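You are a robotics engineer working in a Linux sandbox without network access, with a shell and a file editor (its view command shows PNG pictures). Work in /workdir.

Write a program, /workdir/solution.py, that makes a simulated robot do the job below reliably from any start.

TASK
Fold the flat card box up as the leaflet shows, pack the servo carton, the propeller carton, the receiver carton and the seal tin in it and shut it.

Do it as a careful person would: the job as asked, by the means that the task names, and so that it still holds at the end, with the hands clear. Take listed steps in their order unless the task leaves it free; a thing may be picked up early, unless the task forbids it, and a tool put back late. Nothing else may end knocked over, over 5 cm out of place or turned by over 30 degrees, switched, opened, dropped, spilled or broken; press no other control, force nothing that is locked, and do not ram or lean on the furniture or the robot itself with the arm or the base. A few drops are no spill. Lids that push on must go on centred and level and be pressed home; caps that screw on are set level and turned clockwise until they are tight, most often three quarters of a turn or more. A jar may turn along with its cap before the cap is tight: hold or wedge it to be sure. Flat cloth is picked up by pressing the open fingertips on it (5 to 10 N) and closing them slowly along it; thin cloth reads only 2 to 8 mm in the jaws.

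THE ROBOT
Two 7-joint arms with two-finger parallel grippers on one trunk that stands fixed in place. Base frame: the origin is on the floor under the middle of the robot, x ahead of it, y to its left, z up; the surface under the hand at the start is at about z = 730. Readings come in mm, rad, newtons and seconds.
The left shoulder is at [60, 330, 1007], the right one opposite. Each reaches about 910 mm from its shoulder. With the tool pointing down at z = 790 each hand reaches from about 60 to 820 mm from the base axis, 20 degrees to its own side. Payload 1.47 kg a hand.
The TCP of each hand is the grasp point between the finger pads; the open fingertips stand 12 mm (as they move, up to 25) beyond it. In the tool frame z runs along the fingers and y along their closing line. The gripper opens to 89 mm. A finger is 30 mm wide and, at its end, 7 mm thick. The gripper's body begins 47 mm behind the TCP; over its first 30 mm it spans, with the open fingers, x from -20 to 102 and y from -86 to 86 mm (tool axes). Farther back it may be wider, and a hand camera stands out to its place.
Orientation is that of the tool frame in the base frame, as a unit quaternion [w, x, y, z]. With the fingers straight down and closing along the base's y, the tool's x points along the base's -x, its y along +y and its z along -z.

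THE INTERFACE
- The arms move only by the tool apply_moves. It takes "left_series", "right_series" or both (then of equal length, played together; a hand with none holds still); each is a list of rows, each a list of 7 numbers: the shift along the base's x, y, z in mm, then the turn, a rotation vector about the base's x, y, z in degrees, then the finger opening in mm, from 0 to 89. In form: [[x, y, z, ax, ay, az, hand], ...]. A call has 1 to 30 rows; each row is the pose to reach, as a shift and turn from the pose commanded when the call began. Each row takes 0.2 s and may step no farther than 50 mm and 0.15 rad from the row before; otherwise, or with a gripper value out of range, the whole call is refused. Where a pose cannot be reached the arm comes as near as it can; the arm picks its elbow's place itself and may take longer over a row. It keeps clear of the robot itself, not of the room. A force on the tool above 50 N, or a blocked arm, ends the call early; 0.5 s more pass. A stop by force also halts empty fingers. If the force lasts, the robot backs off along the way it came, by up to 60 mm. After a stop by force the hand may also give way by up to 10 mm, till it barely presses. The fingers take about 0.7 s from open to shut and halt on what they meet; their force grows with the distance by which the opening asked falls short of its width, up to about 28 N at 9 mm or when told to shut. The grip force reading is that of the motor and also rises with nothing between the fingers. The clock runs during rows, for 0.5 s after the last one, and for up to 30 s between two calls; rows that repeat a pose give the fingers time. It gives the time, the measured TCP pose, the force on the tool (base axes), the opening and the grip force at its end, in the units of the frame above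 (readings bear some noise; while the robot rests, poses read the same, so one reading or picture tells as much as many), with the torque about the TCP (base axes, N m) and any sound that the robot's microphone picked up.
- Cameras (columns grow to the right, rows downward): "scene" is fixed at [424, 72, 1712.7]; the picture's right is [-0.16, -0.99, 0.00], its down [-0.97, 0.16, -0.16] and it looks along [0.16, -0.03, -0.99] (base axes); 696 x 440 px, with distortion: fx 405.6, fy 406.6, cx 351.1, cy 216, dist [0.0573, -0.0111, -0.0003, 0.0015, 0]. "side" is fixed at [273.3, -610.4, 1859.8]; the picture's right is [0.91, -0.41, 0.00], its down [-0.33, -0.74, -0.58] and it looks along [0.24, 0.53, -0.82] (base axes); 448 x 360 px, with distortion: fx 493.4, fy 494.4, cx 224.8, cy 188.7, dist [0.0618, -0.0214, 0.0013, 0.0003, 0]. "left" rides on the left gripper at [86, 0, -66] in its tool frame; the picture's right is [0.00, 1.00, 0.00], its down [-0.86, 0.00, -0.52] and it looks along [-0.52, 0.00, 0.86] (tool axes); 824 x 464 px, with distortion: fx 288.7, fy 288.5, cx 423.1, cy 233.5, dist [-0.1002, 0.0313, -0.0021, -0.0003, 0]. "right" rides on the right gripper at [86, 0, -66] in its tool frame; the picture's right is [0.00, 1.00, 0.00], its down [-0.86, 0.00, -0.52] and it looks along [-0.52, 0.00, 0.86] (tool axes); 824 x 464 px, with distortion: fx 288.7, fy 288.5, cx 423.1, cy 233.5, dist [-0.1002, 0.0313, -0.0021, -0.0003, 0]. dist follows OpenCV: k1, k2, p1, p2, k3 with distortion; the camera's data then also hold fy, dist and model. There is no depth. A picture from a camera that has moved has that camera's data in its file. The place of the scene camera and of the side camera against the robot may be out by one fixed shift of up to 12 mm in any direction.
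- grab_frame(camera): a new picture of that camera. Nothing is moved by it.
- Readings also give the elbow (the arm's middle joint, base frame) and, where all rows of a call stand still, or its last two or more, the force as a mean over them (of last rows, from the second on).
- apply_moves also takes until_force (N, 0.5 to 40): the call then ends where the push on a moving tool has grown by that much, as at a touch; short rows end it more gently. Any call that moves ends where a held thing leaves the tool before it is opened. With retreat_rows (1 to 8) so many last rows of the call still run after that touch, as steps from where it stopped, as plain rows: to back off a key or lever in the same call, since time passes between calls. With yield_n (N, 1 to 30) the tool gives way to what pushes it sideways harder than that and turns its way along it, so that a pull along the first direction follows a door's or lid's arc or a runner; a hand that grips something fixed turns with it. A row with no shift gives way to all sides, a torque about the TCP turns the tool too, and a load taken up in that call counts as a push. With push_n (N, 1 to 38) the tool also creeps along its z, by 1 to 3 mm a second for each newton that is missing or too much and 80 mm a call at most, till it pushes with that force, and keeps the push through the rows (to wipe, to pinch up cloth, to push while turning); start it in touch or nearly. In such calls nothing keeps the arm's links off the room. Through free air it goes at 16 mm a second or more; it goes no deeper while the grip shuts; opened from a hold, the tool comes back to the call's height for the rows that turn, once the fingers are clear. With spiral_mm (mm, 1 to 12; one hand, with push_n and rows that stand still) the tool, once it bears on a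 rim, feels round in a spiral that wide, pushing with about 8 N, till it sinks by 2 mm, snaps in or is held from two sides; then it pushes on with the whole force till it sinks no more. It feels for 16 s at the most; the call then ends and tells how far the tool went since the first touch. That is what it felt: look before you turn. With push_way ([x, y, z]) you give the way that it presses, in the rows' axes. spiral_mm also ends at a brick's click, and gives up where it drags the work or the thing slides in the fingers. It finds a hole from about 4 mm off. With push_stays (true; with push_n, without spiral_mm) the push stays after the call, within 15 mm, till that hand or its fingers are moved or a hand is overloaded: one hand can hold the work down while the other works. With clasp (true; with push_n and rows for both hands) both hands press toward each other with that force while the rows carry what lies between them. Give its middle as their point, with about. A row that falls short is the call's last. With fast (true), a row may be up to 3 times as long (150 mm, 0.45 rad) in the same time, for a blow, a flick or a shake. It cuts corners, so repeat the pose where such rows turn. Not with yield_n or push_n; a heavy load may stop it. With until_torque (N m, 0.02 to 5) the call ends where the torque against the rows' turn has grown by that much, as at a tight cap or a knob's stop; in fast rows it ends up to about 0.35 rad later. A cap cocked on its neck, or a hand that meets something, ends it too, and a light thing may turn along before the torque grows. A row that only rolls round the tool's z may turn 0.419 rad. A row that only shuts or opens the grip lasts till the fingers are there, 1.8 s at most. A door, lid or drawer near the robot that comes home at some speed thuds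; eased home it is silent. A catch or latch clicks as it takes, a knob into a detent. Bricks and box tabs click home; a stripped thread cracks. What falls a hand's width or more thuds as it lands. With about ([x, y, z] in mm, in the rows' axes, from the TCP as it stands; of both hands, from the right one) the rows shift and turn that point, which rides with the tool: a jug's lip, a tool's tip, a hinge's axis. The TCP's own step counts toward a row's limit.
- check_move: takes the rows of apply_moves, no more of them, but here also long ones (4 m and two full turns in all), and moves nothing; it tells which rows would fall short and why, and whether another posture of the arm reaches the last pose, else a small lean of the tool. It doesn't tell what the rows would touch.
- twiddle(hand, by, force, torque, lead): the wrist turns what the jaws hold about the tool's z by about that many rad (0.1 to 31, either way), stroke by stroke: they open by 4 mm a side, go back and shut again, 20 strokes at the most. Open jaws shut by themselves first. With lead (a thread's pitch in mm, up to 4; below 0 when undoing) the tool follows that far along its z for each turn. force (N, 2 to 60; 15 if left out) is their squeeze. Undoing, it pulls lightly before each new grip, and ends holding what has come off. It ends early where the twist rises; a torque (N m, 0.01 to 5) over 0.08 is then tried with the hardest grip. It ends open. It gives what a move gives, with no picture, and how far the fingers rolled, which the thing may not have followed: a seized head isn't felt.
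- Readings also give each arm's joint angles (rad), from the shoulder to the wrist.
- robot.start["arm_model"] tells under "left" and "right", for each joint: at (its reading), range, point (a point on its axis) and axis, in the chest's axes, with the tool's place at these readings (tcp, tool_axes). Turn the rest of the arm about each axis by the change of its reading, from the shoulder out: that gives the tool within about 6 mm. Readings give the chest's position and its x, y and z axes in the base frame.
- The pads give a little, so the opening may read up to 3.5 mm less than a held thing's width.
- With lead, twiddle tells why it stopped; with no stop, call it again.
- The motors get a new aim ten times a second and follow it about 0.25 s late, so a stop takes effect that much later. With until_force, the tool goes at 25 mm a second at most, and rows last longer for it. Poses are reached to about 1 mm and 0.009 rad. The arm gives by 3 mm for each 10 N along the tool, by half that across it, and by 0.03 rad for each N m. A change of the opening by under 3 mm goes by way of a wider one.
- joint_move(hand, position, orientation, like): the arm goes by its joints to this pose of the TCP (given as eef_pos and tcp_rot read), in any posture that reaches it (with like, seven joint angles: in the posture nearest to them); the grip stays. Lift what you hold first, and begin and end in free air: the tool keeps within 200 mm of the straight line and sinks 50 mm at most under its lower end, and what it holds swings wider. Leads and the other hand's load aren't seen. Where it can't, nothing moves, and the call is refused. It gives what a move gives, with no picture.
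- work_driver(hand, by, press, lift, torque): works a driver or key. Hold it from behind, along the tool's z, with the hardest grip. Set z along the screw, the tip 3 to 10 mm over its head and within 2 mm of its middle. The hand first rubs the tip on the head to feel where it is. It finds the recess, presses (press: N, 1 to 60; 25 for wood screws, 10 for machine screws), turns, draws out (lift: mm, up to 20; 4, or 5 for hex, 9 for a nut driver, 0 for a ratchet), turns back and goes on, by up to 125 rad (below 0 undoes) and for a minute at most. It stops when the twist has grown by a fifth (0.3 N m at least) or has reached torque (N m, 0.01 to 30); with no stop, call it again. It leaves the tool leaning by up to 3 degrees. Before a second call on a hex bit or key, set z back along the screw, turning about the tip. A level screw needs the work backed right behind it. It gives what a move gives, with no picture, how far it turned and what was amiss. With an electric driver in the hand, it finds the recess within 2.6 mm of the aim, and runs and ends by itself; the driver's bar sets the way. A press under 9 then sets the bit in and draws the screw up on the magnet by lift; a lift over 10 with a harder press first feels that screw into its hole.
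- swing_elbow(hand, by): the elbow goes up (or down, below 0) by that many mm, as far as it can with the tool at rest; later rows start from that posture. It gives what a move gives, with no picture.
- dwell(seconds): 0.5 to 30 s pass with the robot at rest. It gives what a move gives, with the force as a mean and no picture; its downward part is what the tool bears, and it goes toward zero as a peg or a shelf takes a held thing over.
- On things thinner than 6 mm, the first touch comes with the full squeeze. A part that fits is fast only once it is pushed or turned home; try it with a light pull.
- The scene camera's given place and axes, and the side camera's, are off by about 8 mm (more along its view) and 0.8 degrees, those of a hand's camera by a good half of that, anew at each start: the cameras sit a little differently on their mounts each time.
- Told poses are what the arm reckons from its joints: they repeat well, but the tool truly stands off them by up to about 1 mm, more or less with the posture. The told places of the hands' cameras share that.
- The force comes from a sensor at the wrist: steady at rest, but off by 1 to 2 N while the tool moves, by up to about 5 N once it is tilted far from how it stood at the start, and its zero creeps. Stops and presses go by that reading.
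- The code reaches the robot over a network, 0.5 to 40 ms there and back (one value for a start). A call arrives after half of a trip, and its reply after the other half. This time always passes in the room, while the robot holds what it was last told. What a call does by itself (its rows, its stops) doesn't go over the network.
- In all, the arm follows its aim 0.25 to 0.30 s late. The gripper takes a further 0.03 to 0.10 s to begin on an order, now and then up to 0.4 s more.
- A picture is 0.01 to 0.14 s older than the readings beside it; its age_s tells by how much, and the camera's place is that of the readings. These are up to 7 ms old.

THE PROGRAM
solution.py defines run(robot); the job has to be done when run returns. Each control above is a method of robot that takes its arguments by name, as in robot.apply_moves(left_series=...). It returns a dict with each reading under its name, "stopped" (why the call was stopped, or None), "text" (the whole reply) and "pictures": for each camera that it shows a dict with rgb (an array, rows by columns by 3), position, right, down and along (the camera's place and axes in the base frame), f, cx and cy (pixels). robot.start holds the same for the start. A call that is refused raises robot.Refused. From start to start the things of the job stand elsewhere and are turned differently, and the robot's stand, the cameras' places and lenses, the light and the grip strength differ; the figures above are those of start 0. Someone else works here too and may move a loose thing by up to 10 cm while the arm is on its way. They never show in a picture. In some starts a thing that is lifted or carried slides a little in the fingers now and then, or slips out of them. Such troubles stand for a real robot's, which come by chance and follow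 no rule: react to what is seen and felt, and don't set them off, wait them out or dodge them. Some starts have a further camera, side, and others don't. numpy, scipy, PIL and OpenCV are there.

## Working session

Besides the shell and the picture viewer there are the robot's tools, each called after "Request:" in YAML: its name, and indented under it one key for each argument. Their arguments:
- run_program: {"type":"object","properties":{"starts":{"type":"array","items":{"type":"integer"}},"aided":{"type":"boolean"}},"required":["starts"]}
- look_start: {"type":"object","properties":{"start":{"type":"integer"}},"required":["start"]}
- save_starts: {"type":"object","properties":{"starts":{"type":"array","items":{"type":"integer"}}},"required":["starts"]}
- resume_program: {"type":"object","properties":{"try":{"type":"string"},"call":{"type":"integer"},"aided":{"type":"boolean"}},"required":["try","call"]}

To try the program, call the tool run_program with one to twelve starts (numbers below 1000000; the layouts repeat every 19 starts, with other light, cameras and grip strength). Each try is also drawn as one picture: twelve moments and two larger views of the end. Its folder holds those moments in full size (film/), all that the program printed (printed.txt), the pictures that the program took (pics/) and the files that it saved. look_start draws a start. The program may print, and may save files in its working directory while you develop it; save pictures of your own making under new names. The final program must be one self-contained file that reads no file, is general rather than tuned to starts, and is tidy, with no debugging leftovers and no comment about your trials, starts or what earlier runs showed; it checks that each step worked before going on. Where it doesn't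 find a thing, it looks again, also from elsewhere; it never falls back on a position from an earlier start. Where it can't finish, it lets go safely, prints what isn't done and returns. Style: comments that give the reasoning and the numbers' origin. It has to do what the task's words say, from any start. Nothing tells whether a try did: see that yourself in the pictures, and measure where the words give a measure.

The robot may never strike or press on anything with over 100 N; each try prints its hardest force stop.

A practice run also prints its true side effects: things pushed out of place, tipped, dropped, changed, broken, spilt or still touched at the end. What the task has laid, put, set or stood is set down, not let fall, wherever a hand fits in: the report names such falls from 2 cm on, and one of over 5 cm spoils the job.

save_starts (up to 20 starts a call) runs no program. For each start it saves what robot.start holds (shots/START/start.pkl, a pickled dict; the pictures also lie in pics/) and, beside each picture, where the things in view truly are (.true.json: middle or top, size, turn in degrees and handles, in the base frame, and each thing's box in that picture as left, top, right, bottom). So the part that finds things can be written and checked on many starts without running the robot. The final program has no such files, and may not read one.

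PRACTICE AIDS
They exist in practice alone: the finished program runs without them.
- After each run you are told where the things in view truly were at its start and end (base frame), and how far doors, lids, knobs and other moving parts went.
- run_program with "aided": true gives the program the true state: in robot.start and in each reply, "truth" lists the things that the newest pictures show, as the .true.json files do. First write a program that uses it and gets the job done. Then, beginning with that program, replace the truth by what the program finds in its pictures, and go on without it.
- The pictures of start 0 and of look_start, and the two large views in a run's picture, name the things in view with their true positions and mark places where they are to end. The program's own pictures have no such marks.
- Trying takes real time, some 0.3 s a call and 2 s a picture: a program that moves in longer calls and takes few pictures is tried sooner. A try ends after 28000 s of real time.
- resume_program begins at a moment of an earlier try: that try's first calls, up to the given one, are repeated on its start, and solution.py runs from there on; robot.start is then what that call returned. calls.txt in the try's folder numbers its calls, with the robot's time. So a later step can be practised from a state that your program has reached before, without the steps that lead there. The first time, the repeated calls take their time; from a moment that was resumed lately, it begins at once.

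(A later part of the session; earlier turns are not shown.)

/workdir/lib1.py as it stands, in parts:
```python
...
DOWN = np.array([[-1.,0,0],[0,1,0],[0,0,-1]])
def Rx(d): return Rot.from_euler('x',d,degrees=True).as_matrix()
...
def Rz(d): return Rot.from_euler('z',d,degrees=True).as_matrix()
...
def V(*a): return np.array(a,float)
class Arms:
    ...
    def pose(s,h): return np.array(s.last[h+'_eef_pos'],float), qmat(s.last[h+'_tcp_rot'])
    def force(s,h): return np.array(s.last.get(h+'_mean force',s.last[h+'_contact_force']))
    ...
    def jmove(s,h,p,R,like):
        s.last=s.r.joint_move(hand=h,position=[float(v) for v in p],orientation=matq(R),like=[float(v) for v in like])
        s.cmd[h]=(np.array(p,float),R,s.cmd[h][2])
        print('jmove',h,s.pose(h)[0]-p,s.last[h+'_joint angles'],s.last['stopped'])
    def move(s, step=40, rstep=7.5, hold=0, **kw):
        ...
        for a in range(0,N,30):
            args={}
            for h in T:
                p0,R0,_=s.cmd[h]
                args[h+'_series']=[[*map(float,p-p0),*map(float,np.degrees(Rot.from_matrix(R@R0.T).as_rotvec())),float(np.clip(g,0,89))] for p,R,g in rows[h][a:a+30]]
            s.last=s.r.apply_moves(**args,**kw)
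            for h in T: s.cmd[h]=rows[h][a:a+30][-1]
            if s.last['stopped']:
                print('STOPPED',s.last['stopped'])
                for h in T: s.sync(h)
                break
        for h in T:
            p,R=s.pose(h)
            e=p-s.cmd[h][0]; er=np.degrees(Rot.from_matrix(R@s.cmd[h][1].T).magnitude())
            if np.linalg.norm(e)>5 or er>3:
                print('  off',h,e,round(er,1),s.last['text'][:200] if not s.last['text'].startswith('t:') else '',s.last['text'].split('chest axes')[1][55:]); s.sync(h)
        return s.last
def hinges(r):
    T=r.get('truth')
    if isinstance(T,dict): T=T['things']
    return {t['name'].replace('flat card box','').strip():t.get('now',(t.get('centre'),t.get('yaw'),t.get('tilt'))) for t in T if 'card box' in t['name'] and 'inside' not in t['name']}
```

View /workdir/pics/a.png

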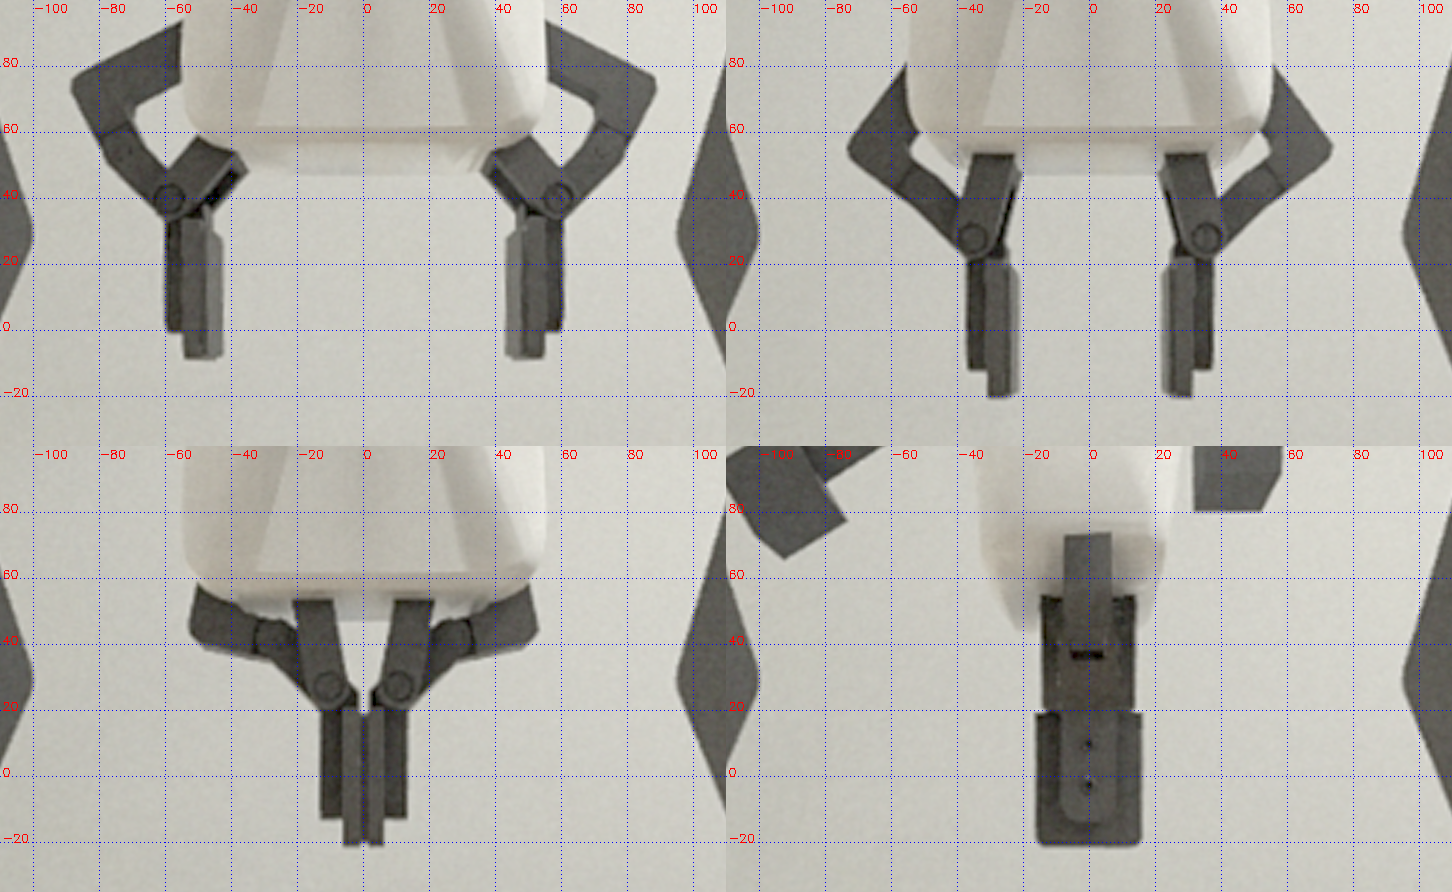

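View /workdir/pics/b.png

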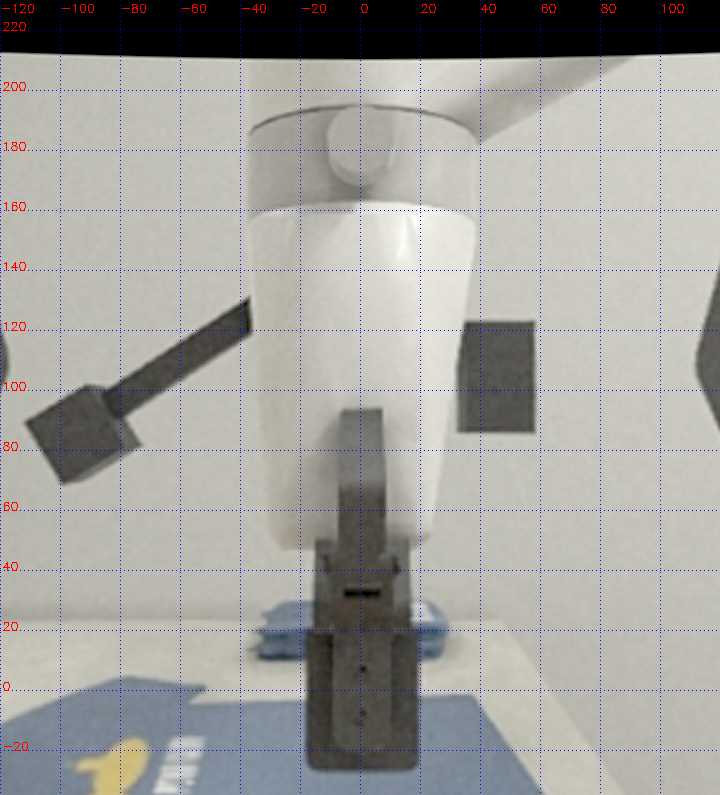

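```bash
cd /workdir; cat > exp.py <<'E'
def run(robot):
    A=Arms(robot)
    c=V(508,117,730); B=Rz(5)
    def P(x,y,z,R,g=0,pt=(0,0,24)):
        R=B@R@DOWN
        return (c+B@V(x,y,z)-R@V(*pt),R,g)
    A.move(right=([500,-200,950],None,0),left=([480,300,990],None,0))
    A.jmove('left',[480,330,990],Rz(270)@DOWN,[0,0.1,0,1.9,0,1.1,1.6])
    A.jmove('right',[500,-100,950],Rz(90)@DOWN,[0.6,0.1,0,1.9,0,1.1,2.0])
    RH=Rx(25)@Rz(90)
    A.move(right=P(0,-40,12,RH,pt=(15,0,24)),left=P(0,152,10,Rz(270)),hold=2)
    A.move(left=P(0,152,-8,Rz(270)),until_force=3,step=2); print('table',A.pose('left')[0],A.force('left'))
    zt=A.pose('left')[0][2]
    A.move(right=P(0,-40,-8,RH,pt=(15,0,24)),until_force=10,step=2); print('hold',A.pose('right')[0]-P(0,-40,3,RH,pt=(15,0,24))[0],A.force('right'))
    A.move(right=(),hold=2); print(A.force('right'),A.force('left'))
    tip=zt-730
    print('tip',tip)
    def L(y,z): return P(0,y,z,Rz(270),pt=(-15,0,tip))
    A.move(left=L(137,0.7),hold=2); print(A.force('left'))
    A.move(left=L(128,0.7),until_force=2,step=1)
    y0=(B.T@(A.pose('left')[0]-c))[1]-15; print('edge',y0,A.force('left'))
    r=robot.grab_frame(camera='left');print(hinges(r))
    r0=y0-84-0.3
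    for th in [0,5,10,15,20,30,40,50,60]:
        t=np.radians(th)
        A.move(left=L(84+r0*np.cos(t),0.7+r0*np.sin(t)),step=3,hold=2)
        print(th,A.force('left'),A.force('right'),hinges(A.last))
    robot.grab_frame(camera='left');robot.grab_frame(camera='right')
    for y,z in [(100,38),(90,36),(86,36),(110,36),(130,36),(86,36),(75,36),(100,36),(130,36),(75,36),(65,33),(55,28),(100,36),(130,36)]:
        A.move(left=L(y,z),step=5,hold=3)
        print(y,z,A.force('left'),A.force('right'),hinges(A.last))
    for i in range(3):
        r=robot.dwell(seconds=10); print(hinges(r))
    robot.grab_frame(camera='left');robot.grab_frame(camera='right')
E
cat lib1.py exp.py > solution.py
```

```text
(no output)
```

Request:
run_program:
  starts: [0]
  aided: true

```text
start 0: the program ran to its end; ended at 101 s after 40 calls; force stops 0; side effects: spares box is still touched; picture: runs/004_start0/film.png
truly, at the start (base frame, mm): flat card box middle [508.0, 117.0, 731.0], turned -85.0 degrees; servo carton middle [469.0, -164.0, 740.0], turned -42.0 degrees; flat card box inside top [510.0, 117.0, 733.0], turned -85.0 degrees; propeller carton middle [607.0, -109.0, 739.0], turned -103.0 degrees; receiver carton middle [793.0, -35.0, 739.0], turned 106.0 degrees; seal tin middle [678.0, -80.0, 739.0], turned 170.0 degrees; flat card box left side middle [498.0, 225.0, 731.0], turned to 0.0 degrees (shut 90.0, open 0.0); flat card box left front ear middle [396.0, 216.0, 731.0], turned to -0.0 degrees (shut 90.0, open 0.0); flat card box left back ear middle [598.0, 234.0, 731.0], turned to 0.0 degrees (shut 90.0, open 0.0); flat card box front wall middle [408.0, 108.0, 731.0], turned to -0.0 degrees (shut 90.0, open 0.0); blue test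 plug middle [537.0, 367.0, 736.0], turned 90.0 degrees; flat card box back wall middle [608.0, 126.0, 731.0], turned to -0.0 degrees (shut 90.0, open 0.0); flat card box wall top middle [380.0, 106.0, 731.0], turned to -0.0 degrees (shut 90.0, open 0.0); blue test lead middle [442.0, 391.0, 733.0]; flat card box inner wall middle [353.0, 103.0, 731.0], turned to 0.0 degrees (shut 90.0, open 0.0); blue test plug middle [537.0, 413.0, 736.0], turned 90.0 degrees
truly, at the end (base frame, mm): flat card box middle [509.0, 113.0, 731.0], turned -84.0 degrees; servo carton middle [469.0, -164.0, 740.0], turned -42.0 degrees; flat card box inside top [511.0, 113.0, 733.0], turned -84.0 degrees; propeller carton middle [607.0, -109.0, 739.0], turned -103.0 degrees; receiver carton middle [793.0, -35.0, 739.0], turned 106.0 degrees; seal tin middle [678.0, -80.0, 739.0], turned 170.0 degrees; flat card box left side middle [499.0, 220.0, 732.0], turned to 0.1 degrees (shut 90.0, open 0.0); flat card box right side middle [520.0, 5.0, 732.0], turned to 0.0 degrees (shut 90.0, open 0.0); flat card box front wall middle [409.0, 103.0, 731.0], turned to -0.0 degrees (shut 90.0, open 0.0); flat card box back wall middle [610.0, 123.0, 731.0], turned to 0.0 degrees (shut 90.0, open 0.0); flat card box left back ear middle [598.0, 230.0, 732.0], turned to 0.0 degrees (shut 90.0, open 0.0); blue test plug middle [537.0, 367.0, 736.0], turned 90.0 degrees; flat card box left front ear middle [397.0, 210.0, 732.0], turned to -0.0 degrees (shut 90.0, open 0.0); flat card box right front ear middle [418.0, -5.0, 732.0], turned to 0.0 degrees (shut 90.0, open 0.0); flat card box right back ear middle [620.0, 15.0, 732.0], turned to 0.0 degrees (shut 90.0, open 0.0); flat card box wall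 top middle [382.0, 100.0, 731.0], turned to -0.0 degrees (shut 90.0, open 0.0)
truly, parts that move: flat card box left side turns from 90 (shut) to 0 (open) degrees: 0 at the start, 0 to 0.1 on the way, 0.1 at the end; flat card box left front ear turns from 90 (shut) to 0 (open) degrees: -0 at the start, -0 to -0 on the way, -0 at the end; flat card box left back ear turns from 90 (shut) to 0 (open) degrees: 0 at the start, 0 to 0 on the way, 0 at the end; flat card box front wall turns from 90 (shut) to 0 (open) degrees: -0 at the start, -0 to -0 on the way, -0 at the end; flat card box back wall turns from 90 (shut) to 0 (open) degrees: -0 at the start, -0 to -0 on the way, 0 at the end; flat card box wall top turns from 90 (shut) to 0 (open) degrees: -0 at the start, -0 to -0 on the way, -0 at the end; flat card box inner wall turns from 90 (shut) to 0 (open) degrees: 0 at the start, 0 to 0 on the way, 0 at the end; flat card box right side turns from 90 (shut) to 0 (open) degrees: 0 at the start, 0 to 0 on the way, 0 at the end
1, 'right side': 0.0, 'front wall': -0.0, 'back wall': 0.0, 'left back ear': 0.0, 'left front ear': 0.0, 'right front ear': 0.0, 'right back ear': 0.0, 'wall top': -0.0}
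130 36 [-0.1 -0.  -0.1] [ 0.5 -0.2 -0. ] {'': ([509.0, 113.0, 731.0], -84.0, 0), 'left side': 0.1, 'right side': 0.0, 'front wall': -0.0, 'back wall': 0.0, 'left back ear': 0.0, 'left front ear': 0.0, 'right front ear': 0.0, 'right back ear': 0.0, 'wall top': -0.0}
75 36 [ 0.4 -0.1 -0.1] [ 0.6 -0.3 -0.2] {'': ([509.0, 113.0, 731.0], -84.0, 0), 'left side': 0.1, 'right side': 0.0, 'front wall': -0.0, 'back wall': 0.0, 'left back ear': 0.0, 'left front ear': -0.0, 'right front ear': 0.0, 'right back ear': 0.0, 'wall top': -0.0, 'inner wall': 0.0}
65 33 [ 0.  -0.4  0.3] [ 0.5 -0.3 -0.1] {'': ([509.0, 113.0, 731.0], -84.0, 0), 'left side': 0.1, 'right side': 0.0, 'front wall': -0.0, 'back wall': 0.0, 'left back ear': 0.0, 'left front ear': -0.0, 'right front ear': 0.0, 'right back ear': 0.0, 'wall top': -0.0, 'inner wall': 0.0}
55 28 [0.1 0.1 0. ] [ 0.5 -0.2  0. ] {'': ([509.0, 113.0, 731.0], -84.0, 0), 'left side': 0.1, 'right side': 0.0, 'front wall': -0.0, 'back wall': 0.0, 'left back ear': 0.0, 'left front ear': -0.0, 'right front ear': 0.0, 'right back ear': 0.0, 'wall top': -0.0, 'inner wall': 0.0}
100 36 [-0.  -0.3 -0. ] [ 0.4 -0.4 -0.1] {'': ([509.0, 113.0, 731.0], -84.0, 0), 'left side': 0.1, 'right side': 0.0, 'front wall': -0.0, 'back wall': 0.0, 'left back ear': 0.0, 'left front ear': -0.0, 'right front ear': 0.0, 'right back ear': 0.0, 'wall top': -0.0}
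130 36 [ 0.2 -0.5 -0.3] [ 0.3 -0.2 -0.1] {'': ([509.0, 113.0, 731.0], -84.0, 0), 'left side': 0.1, 'right side': 0.0, 'front wall': -0.0, 'back wall': 0.0, 'left back ear': 0.0, 'left front ear': -0.0, 'right front ear': 0.0, 'right back ear': 0.0, 'wall top': -0.0}
{'': ([509.0, 113.0, 731.0], -84.0, 0), 'left side': 0.1, 'right side': 0.0, 'front wall': -0.0, 'back wall': 0.0, 'left back ear': 0.0, 'left front ear': -0.0, 'right front ear': 0.0, 'right back ear': 0.0, 'wall top': -0.0}
{'': ([509.0, 113.0, 731.0], -84.0, 0), 'left side': 0.1, 'right side': 0.0, 'front wall': -0.0, 'back wall': 0.0, 'left back ear': 0.0, 'left front ear': -0.0, 'right front ear': 0.0, 'right back ear': 0.0, 'wall top': -0.0}
{'': ([509.0, 113.0, 731.0], -84.0, 0), 'left side': 0.1, 'right side': 0.0, 'front wall': -0.0, 'back wall': 0.0, 'left back ear': 0.0, 'left front ear': -0.0, 'right front ear': 0.0, 'right back ear': 0.0, 'wall top': -0.0}
```

```bash
cd /workdir; cat runs/004*/printed.txt | cut -c1-260
```

```text
jmove left [0.1 0.6 0.3] [0.007, -0.18, -0.007, 2.168, -0.003, 1.152, 1.576] None
jmove right [0.2 0.3 0.3] [0.611, 0.11, -0.134, 1.96, 0.016, 1.077, 2.04] None
STOPPED stopped in row 7 (left hand): the force on the tool changed by as much as was asked; the commanded pose now lies on the row's line, as far along as the tool got
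table [494.8 268.8 754.5] [0.  0.  0.2]
STOPPED stopped in row 9 (right hand): the force on the tool changed by as much as was asked; the commanded pose now lies on the row's line, as far along as the tool got
hold [0.3 0.2 0.3] [-0.1 -0.8  1.6]
[ 0.1 -0.5  1.1] [ 0.  -0.2  0.2]
tip 24.5
[-0.3 -0.2  0.2]
edge 128.1903886036025 [-0.2 -0.1  0.1]
{'': ([509.0, 113.0, 731.0], -84.0, 0), 'left side': 0.0, 'right side': 0.0, 'front wall': 0.0, 'left back ear': 0.0, 'back wall': 0.0, 'left front ear': 0.0, 'right front ear': 0.0, 'right back ear': 0.0, 'wall top': -0.0}
0 [-0.3 -0.2 -0.1] [ 0.4 -0.1 -0.1] {'': ([509.0, 113.0, 731.0], -84.0, 0), 'left side': 0.0, 'right side': 0.0, 'front wall': 0.0, 'left back ear': 0.0, 'back wall': 0.0, 'left front ear': 0.0, 'right front ear': 0.0, 'right back ear': 0.0, 'wall top': -0.0}
5 [-0.7 -0.4 -0.1] [ 0.4 -0.2 -0.1] {'': ([509.0, 113.0, 732.0], -84.0, 0), 'left side': 0.1, 'right side': 0.0, 'front wall': 0.0, 'left back ear': 0.0, 'back wall': -0.0, 'left front ear': 0.0, 'right front ear': 0.0, 'right back ear': 0.0, 'wall top': -0.0}
10 [-0.  -0.1  0.1] [ 0.4 -0.2 -0. ] {'': ([509.0, 113.0, 732.0], -84.0, 0), 'left side': 0.1, 'right side': 0.0, 'front wall': 0.0, 'left back ear': 0.0, 'back wall': -0.0, 'left front ear': 0.0, 'right front ear': 0.0, 'right back ear': 0.0, 'wall top': -0.0
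15 [-0.2 -0.1 -0.1] [ 0.4 -0.3  0. ] {'': ([509.0, 113.0, 732.0], -84.0, 0), 'left side': 0.1, 'right side': 0.0, 'front wall': 0.0, 'left back ear': 0.0, 'back wall': -0.0, 'left front ear': 0.0, 'right front ear': 0.0, 'right back ear': 0.0, 'wall top': -0.0
20 [-0.3  0.1 -0.4] [ 0.5 -0.2 -0.1] {'': ([509.0, 113.0, 731.0], -84.0, 0), 'left side': 0.1, 'right side': 0.0, 'front wall': 0.0, 'back wall': -0.0, 'left back ear': 0.0, 'left front ear': 0.0, 'right front ear': 0.0, 'right back ear': 0.0, 'wall top': -0.0
30 [-0.  0.  0.] [ 0.3 -0.3 -0.1] {'': ([509.0, 113.0, 731.0], -84.0, 0), 'left side': 0.1, 'right side': 0.0, 'front wall': 0.0, 'back wall': -0.0, 'left back ear': 0.0, 'left front ear': 0.0, 'right front ear': 0.0, 'right back ear': 0.0, 'wall top': -0.0}
40 [0.2 0.2 0.1] [ 0.4 -0.3 -0.1] {'': ([509.0, 113.0, 731.0], -84.0, 0), 'left side': 0.1, 'right side': 0.0, 'front wall': 0.0, 'back wall': -0.0, 'left back ear': 0.0, 'left front ear': 0.0, 'right front ear': 0.0, 'right back ear': 0.0, 'wall top': -0.0}
50 [-0.3  0.   0.2] [ 0.3 -0.3 -0.1] {'': ([509.0, 113.0, 731.0], -84.0, 0), 'left side': 0.1, 'right side': 0.0, 'front wall': 0.0, 'back wall': -0.0, 'left back ear': 0.0, 'left front ear': 0.0, 'right front ear': 0.0, 'right back ear': 0.0, 'wall top': -0.0
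60 [ 0.2  0.1 -0. ] [ 0.4 -0.3 -0.2] {'': ([509.0, 113.0, 731.0], -84.0, 0), 'left side': 0.1, 'right side': 0.0, 'front wall': 0.0, 'back wall': -0.0, 'left back ear': 0.0, 'left front ear': 0.0, 'right front ear': 0.0, 'right back ear': 0.0, 'wall top': -0.0
100 38 [-0.1  0.   0.1] [ 0.5 -0.3 -0.2] {'': ([509.0, 113.0, 731.0], -84.0, 0), 'left side': 0.1, 'right side': 0.0, 'front wall': 0.0, 'back wall': -0.0, 'left back ear': 0.0, 'left front ear': 0.0, 'right front ear': 0.0, 'right back ear': 0.0, 'wall top': 
90 36 [-0.3  0.2 -0.3] [ 0.5 -0.2 -0.2] {'': ([509.0, 113.0, 731.0], -84.0, 0), 'left side': 0.1, 'right side': 0.0, 'front wall': 0.0, 'back wall': -0.0, 'left back ear': 0.0, 'left front ear': 0.0, 'right front ear': 0.0, 'right back ear': 0.0, 'wall top': -
86 36 [-0.5  0.1 -0.2] [ 0.5 -0.3 -0.1] {'': ([509.0, 113.0, 731.0], -84.0, 0), 'left side': 0.1, 'right side': 0.0, 'front wall': 0.0, 'back wall': 0.0, 'left back ear': 0.0, 'left front ear': 0.0, 'right front ear': 0.0, 'right back ear': 0.0, 'wall top': -0
110 36 [-0.   0.2  0.2] [ 0.5 -0.2 -0.1] {'': ([509.0, 113.0, 731.0], -84.0, 0), 'left side': 0.1, 'right side': 0.0, 'front wall': -0.0, 'back wall': 0.0, 'left back ear': 0.0, 'left front ear': 0.0, 'right front ear': 0.0, 'right back ear': 0.0, 'wall top': 
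130 36 [-0.2  0.  -0.1] [ 0.6 -0.4 -0.1] {'': ([509.0, 113.0, 731.0], -84.0, 0), 'left side': 0.1, 'right side': 0.0, 'front wall': -0.0, 'back wall': 0.0, 'left back ear': 0.0, 'left front ear': 0.0, 'right front ear': 0.0, 'right back ear': 0.0, 'wall top': 
86 36 [-0.5  0.1 -0. ] [ 0.5 -0.3 -0.2] {'': ([509.0, 113.0, 731.0], -84.0, 0), 'left side': 0.1, 'right side': 0.0, 'front wall': -0.0, 'back wall': 0.0, 'left back ear': 0.0, 'left front ear': 0.0, 'right front ear': 0.0, 'right back ear': 0.0, 'wall top': -
75 36 [-0.2 -0.1 -0. ] [ 0.6 -0.3 -0.2] {'': ([509.0, 113.0, 731.0], -84.0, 0), 'left side': 0.1, 'right side': 0.0, 'front wall': -0.0, 'back wall': 0.0, 'left back ear': 0.0, 'left front ear': 0.0, 'right front ear': 0.0, 'right back ear': 0.0, 'wall top': -
100 36 [ 0.1 -0.1  0.1] [ 0.5 -0.3 -0.2] {'': ([509.0, 113.0, 731.0], -84.0, 0), 'left side': 0.1, 'right side': 0.0, 'front wall': -0.0, 'back wall': 0.0, 'left back ear': 0.0, 'left front ear': 0.0, 'right front ear': 0.0, 'right back ear': 0.0, 'wall top': 
130 36 [-0.1 -0.  -0.1] [ 0.5 -0.2 -0. ] {'': ([509.0, 113.0, 731.0], -84.0, 0), 'left side': 0.1, 'right side': 0.0, 'front wall': -0.0, 'back wall': 0.0, 'left back ear': 0.0, 'left front ear': 0.0, 'right front ear': 0.0, 'right back ear': 0.0, 'wall top': 
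75 36 [ 0.4 -0.1 -0.1] [ 0.6 -0.3 -0.2] {'': ([509.0, 113.0, 731.0], -84.0, 0), 'left side': 0.1, 'right side': 0.0, 'front wall': -0.0, 'back wall': 0.0, 'left back ear': 0.0, 'left front ear': -0.0, 'right front ear': 0.0, 'right back ear': 0.0, 'wall top': 
65 33 [ 0.  -0.4  0.3] [ 0.5 -0.3 -0.1] {'': ([509.0, 113.0, 731.0], -84.0, 0), 'left side': 0.1, 'right side': 0.0, 'front wall': -0.0, 'back wall': 0.0, 'left back ear': 0.0, 'left front ear': -0.0, 'right front ear': 0.0, 'right back ear': 0.0, 'wall top': 
55 28 [0.1 0.1 0. ] [ 0.5 -0.2  0. ] {'': ([509.0, 113.0, 731.0], -84.0, 0), 'left side': 0.1, 'right side': 0.0, 'front wall': -0.0, 'back wall': 0.0, 'left back ear': 0.0, 'left front ear': -0.0, 'right front ear': 0.0, 'right back ear': 0.0, 'wall top': -0.
100 36 [-0.  -0.3 -0. ] [ 0.4 -0.4 -0.1] {'': ([509.0, 113.0, 731.0], -84.0, 0), 'left side': 0.1, 'right side': 0.0, 'front wall': -0.0, 'back wall': 0.0, 'left back ear': 0.0, 'left front ear': -0.0, 'right front ear': 0.0, 'right back ear': 0.0, 'wall top':
130 36 [ 0.2 -0.5 -0.3] [ 0.3 -0.2 -0.1] {'': ([509.0, 113.0, 731.0], -84.0, 0), 'left side': 0.1, 'right side': 0.0, 'front wall': -0.0, 'back wall': 0.0, 'left back ear': 0.0, 'left front ear': -0.0, 'right front ear': 0.0, 'right back ear': 0.0, 'wall top':
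{'': ([509.0, 113.0, 731.0], -84.0, 0), 'left side': 0.1, 'right side': 0.0, 'front wall': -0.0, 'back wall': 0.0, 'left back ear': 0.0, 'left front ear': -0.0, 'right front ear': 0.0, 'right back ear': 0.0, 'wall top': -0.0}
{'': ([509.0, 113.0, 731.0], -84.0, 0), 'left side': 0.1, 'right side': 0.0, 'front wall': -0.0, 'back wall': 0.0, 'left back ear': 0.0, 'left front ear': -0.0, 'right front ear': 0.0, 'right back ear': 0.0, 'wall top': -0.0}
{'': ([509.0, 113.0, 731.0], -84.0, 0), 'left side': 0.1, 'right side': 0.0, 'front wall': -0.0, 'back wall': 0.0, 'left back ear': 0.0, 'left front ear': -0.0, 'right front ear': 0.0, 'right back ear': 0.0, 'wall top': -0.0}
```

```bash
cd /workdir; python3 - <<'E'
s=open('lib1.py').read()
s=s.replace("print('STOPPED',s.last['stopped'])","print('STOP',s.last['stopped'][:60])")
s=s[:s.index('def hinges')]+'''
SH={'left side':'LS','right side':'RS','front wall':'FW','back wall':'BW','left back ear':'LBE','left front ear':'LFE','right front ear':'RFE','right back ear':'RBE','wall top':'WT','inner wall':'IW','lid':'LID','lid flap':'FL','left lid wing':'LW','right lid wing':'RW'}
def hinges(r):
    T=r.get('truth')
    if T is None: return ''
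    if isinstance(T,dict): T=T['things']
    o=''
    for t in T:
        n=t['name'].replace('flat card box','').strip()
        if n=='': o+='%s %s t%s '%([int(v) for v in t['centre']],t['yaw']+90,t['tilt'])
        elif n in SH and abs(t['now'])>0.5: o+='%s=%.0f '%(SH[n],t['now'])
    return o
'''
open('lib1.py','w').write(s)
s=open('exp.py').read()
s=s.replace("A.move(right=(),hold=2)","A.move(right=(A.cmd['right'][0]-V(0,0,3),),hold=2)")
open('exp.py','w').write(s)
E
cat lib1.py exp.py > solution.py
```

```text
(no output)
```

Request:
run_program:
  starts: [0]
  aided: true

```text
start 0: the program ran to its end; ended at 100 s after 40 calls; force stops 0; side effects: spares box is still touched; picture: runs/005_start0/film.png
truly, at the start (base frame, mm): flat card box middle [508.0, 117.0, 731.0], turned -85.0 degrees; servo carton middle [469.0, -164.0, 740.0], turned -42.0 degrees; flat card box inside top [510.0, 117.0, 733.0], turned -85.0 degrees; propeller carton middle [607.0, -109.0, 739.0], turned -103.0 degrees; receiver carton middle [793.0, -35.0, 739.0], turned 106.0 degrees; seal tin middle [678.0, -80.0, 739.0], turned 170.0 degrees; flat card box left side middle [498.0, 225.0, 731.0], turned to 0.0 degrees (shut 90.0, open 0.0); flat card box left front ear middle [396.0, 216.0, 731.0], turned to -0.0 degrees (shut 90.0, open 0.0); flat card box left back ear middle [598.0, 234.0, 731.0], turned to 0.0 degrees (shut 90.0, open 0.0); flat card box front wall middle [408.0, 108.0, 731.0], turned to -0.0 degrees (shut 90.0, open 0.0); blue test plug middle [537.0, 367.0, 736.0], turned 90.0 degrees; flat card box back wall middle [608.0, 126.0, 731.0], turned to -0.0 degrees (shut 90.0, open 0.0); flat card box wall top middle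 [380.0, 106.0, 731.0], turned to -0.0 degrees (shut 90.0, open 0.0); blue test lead middle [442.0, 391.0, 733.0]; flat card box inner wall middle [353.0, 103.0, 731.0], turned to 0.0 degrees (shut 90.0, open 0.0); blue test plug middle [537.0, 413.0, 736.0], turned 90.0 degrees
truly, at the end (base frame, mm): flat card box middle [509.0, 118.0, 731.0], turned -85.0 degrees; servo carton middle [469.0, -164.0, 740.0], turned -42.0 degrees; flat card box inside top [510.0, 118.0, 733.0], turned -85.0 degrees; propeller carton middle [607.0, -109.0, 739.0], turned -103.0 degrees; receiver carton middle [793.0, -35.0, 739.0], turned 106.0 degrees; seal tin middle [678.0, -80.0, 739.0], turned 170.0 degrees; flat card box left side middle [499.0, 225.0, 732.0], turned to 0.4 degrees (shut 90.0, open 0.0); flat card box right side middle [518.0, 10.0, 732.0], turned to 0.0 degrees (shut 90.0, open 0.0); flat card box front wall middle [408.0, 108.0, 731.0], turned to -0.0 degrees (shut 90.0, open 0.0); flat card box back wall middle [609.0, 127.0, 731.0], turned to 0.0 degrees (shut 90.0, open 0.0); flat card box left back ear middle [599.0, 234.0, 732.0], turned to 0.0 degrees (shut 90.0, open 0.0); flat card box left front ear middle [397.0, 216.0, 732.0], turned to -0.0 degrees (shut 90.0, open 0.0); blue test plug middle [537.0, 367.0, 736.0], turned 90.0 degrees; flat card box right back ear middle [618.0, 19.0, 732.0], turned to 0.0 degrees (shut 90.0, open 0.0); flat card box right front ear middle [416.0, 1.0, 732.0], turned to -0.0 degrees (shut 90.0, open 0.0); flat card box wall top middle [381.0, 106.0, 731.0], turned to -0.0 degrees (shut 90.0, open 0.0)
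truly, parts that move: flat card box left side turns from 90 (shut) to 0 (open) degrees: 0 at the start, 0 to 0.4 on the way, 0.4 at the end; flat card box left front ear turns from 90 (shut) to 0 (open) degrees: -0 at the start, -0 to -0 on the way, -0 at the end; flat card box left back ear turns from 90 (shut) to 0 (open) degrees: 0 at the start, 0 to 0 on the way, 0 at the end; flat card box front wall turns from 90 (shut) to 0 (open) degrees: -0 at the start, -0 to -0 on the way, -0 at the end; flat card box back wall turns from 90 (shut) to 0 (open) degrees: -0 at the start, -0 to -0 on the way, 0 at the end; flat card box wall top turns from 90 (shut) to 0 (open) degrees: -0 at the start, -0 to -0 on the way, -0 at the end; flat card box inner wall turns from 90 (shut) to 0 (open) degrees: 0 at the start, 0 to 0 on the way, -0 at the end; flat card box right side turns from 90 (shut) to 0 (open) degrees: 0 at the start, 0 to 0 on the way, 0 at the end
jmove left [-0.4  0.   0.5] [0.049, -0.183, -0.045, 2.169, -0.009, 1.152, 1.576] None
jmove right [-0.2  0.   0. ] [0.63, 0.105, -0.154, 1.967, 0.017, 1.07, 2.04] None
STOP stopped in row 7 (left hand): the force on the tool changed 
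table [495.2 268.7 754.2] [ 0.  -0.3  0.1]
STOP stopped in row 9 (right hand): the force on the tool changed
hold [0.8 0.2 0.4] [-0.3 -0.9  1.5]
[-0.5 -1.6  4.7] [-0.1 -0.4  0.2]
tip 24.200000000000045
[-0.4 -0.2  0.1]
STOP stopped in row 7 (left hand): the force on the tool changed 
edge 132.44787908257268 [-0.2  0.2  0. ]
[508, 117, 731] 5.0 t0 
0 [-0.2 -0.  -0.1] [ 0.1 -0.4  0.6] [508, 117, 731] 5.0 t0 
5 [-0.6 -0.2 -0. ] [ 0.3 -0.4  0.5] [508, 117, 731] 5.0 t0 
10 [-0.  -0.2  0.1] [ 0.3 -0.4  0.5] [508, 117, 731] 5.0 t0 
15 [-0.2 -0.4  0.1] [ 0.2 -0.5  0.6] [508, 117, 731] 5.0 t0 
20 [-0.5 -0.3 -0.2] [ 0.2 -0.5  0.6] [508, 117, 731] 5.0 t0 
30 [-0.2 -0.  -0.1] [ 0.3 -0.3  0.6] [508, 117, 731] 5.0 t0 
40 [-0.1 -0.1 -0.2] [ 0.3 -0.3  0.6] [508, 117, 731] 5.0 t0 
50 [-0.2  0.1 -0.1] [ 0.2 -0.4  0.6] [508, 117, 731] 5.0 t0 
60 [ 0.1  0.  -0.1] [ 0.3 -0.2  0.5] [508, 117, 731] 5.0 t0 
100 38 [-0.2 -0.3  0. ] [ 0.3 -0.4  0.5] [508, 117, 731] 5.0 t0 
90 36 [-0.2  0.1  0.1] [ 0.3 -0.3  0.5] [508, 117, 731] 5.0 t0 
86 36 [-0.3  0.3 -0.3] [ 0.3 -0.3  0.5] [508, 117, 731] 5.0 t0 
110 36 [-0.  -0.1 -0.3] [ 0.3 -0.3  0.4] [508, 117, 731] 5.0 t0 
130 36 [-0.1  0.1 -0.1] [ 0.5 -0.5  0.5] [508, 117, 731] 5.0 t0 
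86 36 [-0.5 -0.2 -0.2] [ 0.4 -0.3  0.5] [508, 117, 731] 5.0 t0 
75 36 [-0.6 -0.2 -0.1] [ 0.3 -0.4  0.3] [508, 117, 731] 5.0 t0 
100 36 [-0.1 -0.2  0. ] [ 0.3 -0.4  0.3] [508, 117, 731] 5.0 t0 
130 36 [-0.  -0.2  0.1] [ 0.2 -0.4  0.5] [508, 117, 731] 5.0 t0 
75 36 [ 0.   0.  -0.1] [ 0.4 -0.3  0.4] [509, 117, 731] 5.0 t0 
65 33 [-0.1 -0.2  0.3] [ 0.4 -0.2  0.5] [509, 118, 731] 5.0 t0 
55 28 [ 0.1 -0.1 -0. ] [ 0.3 -0.3  0.6] [509, 118, 731] 5.0 t0 
100 36 [-0.3 -0.3 -0.2] [ 0.3 -0.4  0.5] [509, 118, 731] 5.0 t0 
130 36 [ 0.1 -0.2 -0.7] [ 0.2 -0.3  0.5] [509, 118, 731] 5.0 t0 
[509, 118, 731] 5.0 t0 
[509, 118, 731] 5.0 t0 
[509, 118, 731] 5.0 t0
```

```bash
cd /workdir; python3 - <<'E'
s=open('exp.py').read()
s=s.replace("A.move(right=(A.cmd['right'][0]-V(0,0,3),),hold=2)","A.move(right=(),hold=6,push_n=12,push_stays=True,push_way=[0,0,-1])")
s=s.replace("r0=y0-84-0.3","r0=y0-84-0.8")
open('exp.py','w').write(s)
E
cat lib1.py exp.py > solution.py
```

```text
(no output)
```

Request:
run_program:
  starts: [0]
  aided: true

```text
start 0: the program ran to its end; ended at 101 s after 40 calls; force stops 0; side effects: spares box is still touched; picture: runs/006_start0/film.png
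truly, at the start (base frame, mm): flat card box middle [508.0, 117.0, 731.0], turned -85.0 degrees; servo carton middle [469.0, -164.0, 740.0], turned -42.0 degrees; flat card box inside top [510.0, 117.0, 733.0], turned -85.0 degrees; propeller carton middle [607.0, -109.0, 739.0], turned -103.0 degrees; receiver carton middle [793.0, -35.0, 739.0], turned 106.0 degrees; seal tin middle [678.0, -80.0, 739.0], turned 170.0 degrees; flat card box left side middle [498.0, 225.0, 731.0], turned to 0.0 degrees (shut 90.0, open 0.0); flat card box left front ear middle [396.0, 216.0, 731.0], turned to -0.0 degrees (shut 90.0, open 0.0); flat card box left back ear middle [598.0, 234.0, 731.0], turned to 0.0 degrees (shut 90.0, open 0.0); flat card box front wall middle [408.0, 108.0, 731.0], turned to -0.0 degrees (shut 90.0, open 0.0); blue test plug middle [537.0, 367.0, 736.0], turned 90.0 degrees; flat card box back wall middle [608.0, 126.0, 731.0], turned to -0.0 degrees (shut 90.0, open 0.0); flat card box wall top middle [380.0, 106.0, 731.0], turned to -0.0 degrees (shut 90.0, open 0.0); blue test lead middle [442.0, 391.0, 733.0]; flat card box inner wall middle [353.0, 103.0, 731.0], turned to 0.0 degrees (shut 90.0, open 0.0); blue test plug middle [537.0, 413.0, 736.0], turned 90.0 degrees
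truly, at the end (base frame, mm): flat card box middle [510.0, 119.0, 731.0], turned -85.0 degrees; servo carton middle [469.0, -164.0, 740.0], turned -42.0 degrees; flat card box inside top [512.0, 119.0, 733.0], turned -85.0 degrees; propeller carton middle [607.0, -109.0, 739.0], turned -103.0 degrees; receiver carton middle [793.0, -35.0, 739.0], turned 106.0 degrees; seal tin middle [678.0, -80.0, 739.0], turned 170.0 degrees; flat card box left side middle [500.0, 227.0, 732.0], turned to 0.7 degrees (shut 90.0, open 0.0); flat card box right side middle [520.0, 11.0, 732.0], turned to 0.0 degrees (shut 90.0, open 0.0); flat card box front wall middle [409.0, 110.0, 731.0], turned to 0.0 degrees (shut 90.0, open 0.0); flat card box back wall middle [610.0, 128.0, 731.0], turned to 0.0 degrees (shut 90.0, open 0.0); flat card box left front ear middle [398.0, 217.0, 732.0], turned to -0.0 degrees (shut 90.0, open 0.0); flat card box left back ear middle [600.0, 236.0, 732.0], turned to 0.0 degrees (shut 90.0, open 0.0); blue test plug middle [537.0, 367.0, 736.0], turned 90.0 degrees; flat card box right back ear middle [619.0, 21.0, 732.0], turned to 0.0 degrees (shut 90.0, open 0.0); flat card box right front ear middle [418.0, 2.0, 732.0], turned to 0.0 degrees (shut 90.0, open 0.0); flat card box wall top middle [382.0, 107.0, 732.0], turned to -0.0 degrees (shut 90.0, open 0.0)
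truly, parts that move: flat card box left side turns from 90 (shut) to 0 (open) degrees: 0 at the start, 0 to 3.9 on the way, 0.7 at the end; flat card box left front ear turns from 90 (shut) to 0 (open) degrees: -0 at the start, -0 to -0 on the way, -0 at the end; flat card box left back ear turns from 90 (shut) to 0 (open) degrees: 0 at the start, 0 to 0 on the way, 0 at the end; flat card box front wall turns from 90 (shut) to 0 (open) degrees: -0 at the start, -0 to -0 on the way, 0 at the end; flat card box back wall turns from 90 (shut) to 0 (open) degrees: -0 at the start, -0 to -0 on the way, 0 at the end; flat card box wall top turns from 90 (shut) to 0 (open) degrees: -0 at the start, -0 to -0 on the way, -0 at the end; flat card box inner wall turns from 90 (shut) to 0 (open) degrees: 0 at the start, 0 to 0 on the way, -0 at the end; flat card box right side turns from 90 (shut) to 0 (open) degrees: 0 at the start, 0 to 0 on the way, 0 at the end
jmove left [-0.4  0.   0.5] [0.049, -0.183, -0.045, 2.169, -0.009, 1.152, 1.576] None
jmove right [-0.2  0.   0. ] [0.63, 0.105, -0.154, 1.967, 0.017, 1.07, 2.04] None
STOP stopped in row 7 (left hand): the force on the tool changed 
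table [494.7 268.1 754.2] [0.2 0.  0.3]
STOP stopped in row 9 (right hand): the force on the tool changed
hold [ 0.7 -0.1  0.3] [ 0.1 -0.8  1.3]
[-2.3 -3.1 10.2] [-0.1 -0.1  0.3]
tip 24.200000000000045
[-0.3  0.   0.3]
STOP stopped in row 7 (left hand): the force on the tool changed 
edge 133.0804581985268 [0.3 0.3 0. ]
[509, 118, 731] 5.0 t0 
0 [0.1 2.1 0.1] [-2.4 -2.6 11.3] [509, 118, 731] 5.0 t0 
5 [-0.8  2.5 -1.4] [-2.4 -2.7 11.3] [509, 118, 731] 5.0 t0 LS=4 
10 [-0.4 -0.   0.1] [-2.2 -2.5 11.2] [509, 118, 731] 5.0 t0 LS=1 
15 [-0.3  0.1 -0.3] [-2.2 -2.5 11.3] [509, 118, 731] 5.0 t0 LS=1 
20 [-0.1  0.2 -0.2] [-2.1 -2.4 11.2] [509, 118, 731] 5.0 t0 LS=1 
30 [-0.2  0.1  0. ] [-2.6 -2.8 11.9] [509, 118, 731] 5.0 t0 LS=1 
40 [-0.1  0.   0.2] [-2.3 -2.6 11.2] [509, 118, 731] 5.0 t0 LS=1 
50 [-0.2  0.1  0. ] [-2.3 -2.6 11.2] [509, 118, 731] 5.0 t0 LS=1 
60 [-0.2  0.3  0.2] [-3.  -3.2 12.8] [509, 118, 731] 5.0 t0 LS=1 
100 38 [-0.2  0.   0.2] [-2.6 -2.9 12.1] [509, 118, 731] 5.0 t0 LS=1 
90 36 [-0.2  0.2 -0.4] [-2.6 -2.9 12. ] [509, 118, 731] 5.0 t0 LS=1 
86 36 [-0.4  0.2  0.1] [-2.5 -2.8 11.8] [509, 118, 731] 5.0 t0 LS=1 
110 36 [-0.4 -0.   0.1] [-2.5 -3.  12.1] [509, 118, 731] 5.0 t0 LS=1 
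130 36 [-0.2  0.2 -0.1] [-2.  -2.7 11.2] [509, 118, 731] 5.0 t0 LS=1 
86 36 [-0.4 -0.   0. ] [-2.4 -3.  12.1] [509, 119, 731] 5.0 t0 LS=1 
75 36 [-0.1 -0.2  0.1] [-2.7 -3.2 12.7] [509, 119, 731] 5.0 t0 LS=1 
100 36 [ 0.1 -0.1  0.1] [-2.6 -3.  12.7] [509, 119, 731] 5.0 t0 LS=1 
130 36 [-0.3 -0.1 -0.1] [-2.5 -2.9 12.7] [509, 119, 731] 5.0 t0 LS=1 
75 36 [ 0.1 -0.2  0.1] [-2.3 -2.8 12.4] [510, 119, 731] 5.0 t0 LS=1 
65 33 [-0.1 -0.2  0.4] [-2.2 -2.7 12.5] [510, 119, 731] 5.0 t0 LS=1 
55 28 [0.  0.  0.1] [-2.2 -2.6 12.5] [510, 119, 731] 5.0 t0 LS=1 
100 36 [-0.  -0.3 -0.1] [-2.1 -2.7 12.4] [510, 119, 731] 5.0 t0 LS=1 
130 36 [ 0.3 -0.4  0.1] [-2.2 -2.4 12.3] [510, 119, 731] 5.0 t0 LS=1 
[510, 119, 731] 5.0 t0 LS=1 
[510, 119, 731] 5.0 t0 LS=1 
[510, 119, 731] 5.0 t0 LS=1
```

```bash
cd /workdir; python3 - <<'E'
s=open('exp.py').read()
s=s.replace("push_n=12","push_n=22")
s=s.replace("r0=y0-84-0.8","r0=y0-84-2.8").replace("0.7","0.3")
s=s.replace("for i in range(3)","for i in range(1)")
open('exp.py','w').write(s)
E
cat lib1.py exp.py > solution.py
```

```text
(no output)
```

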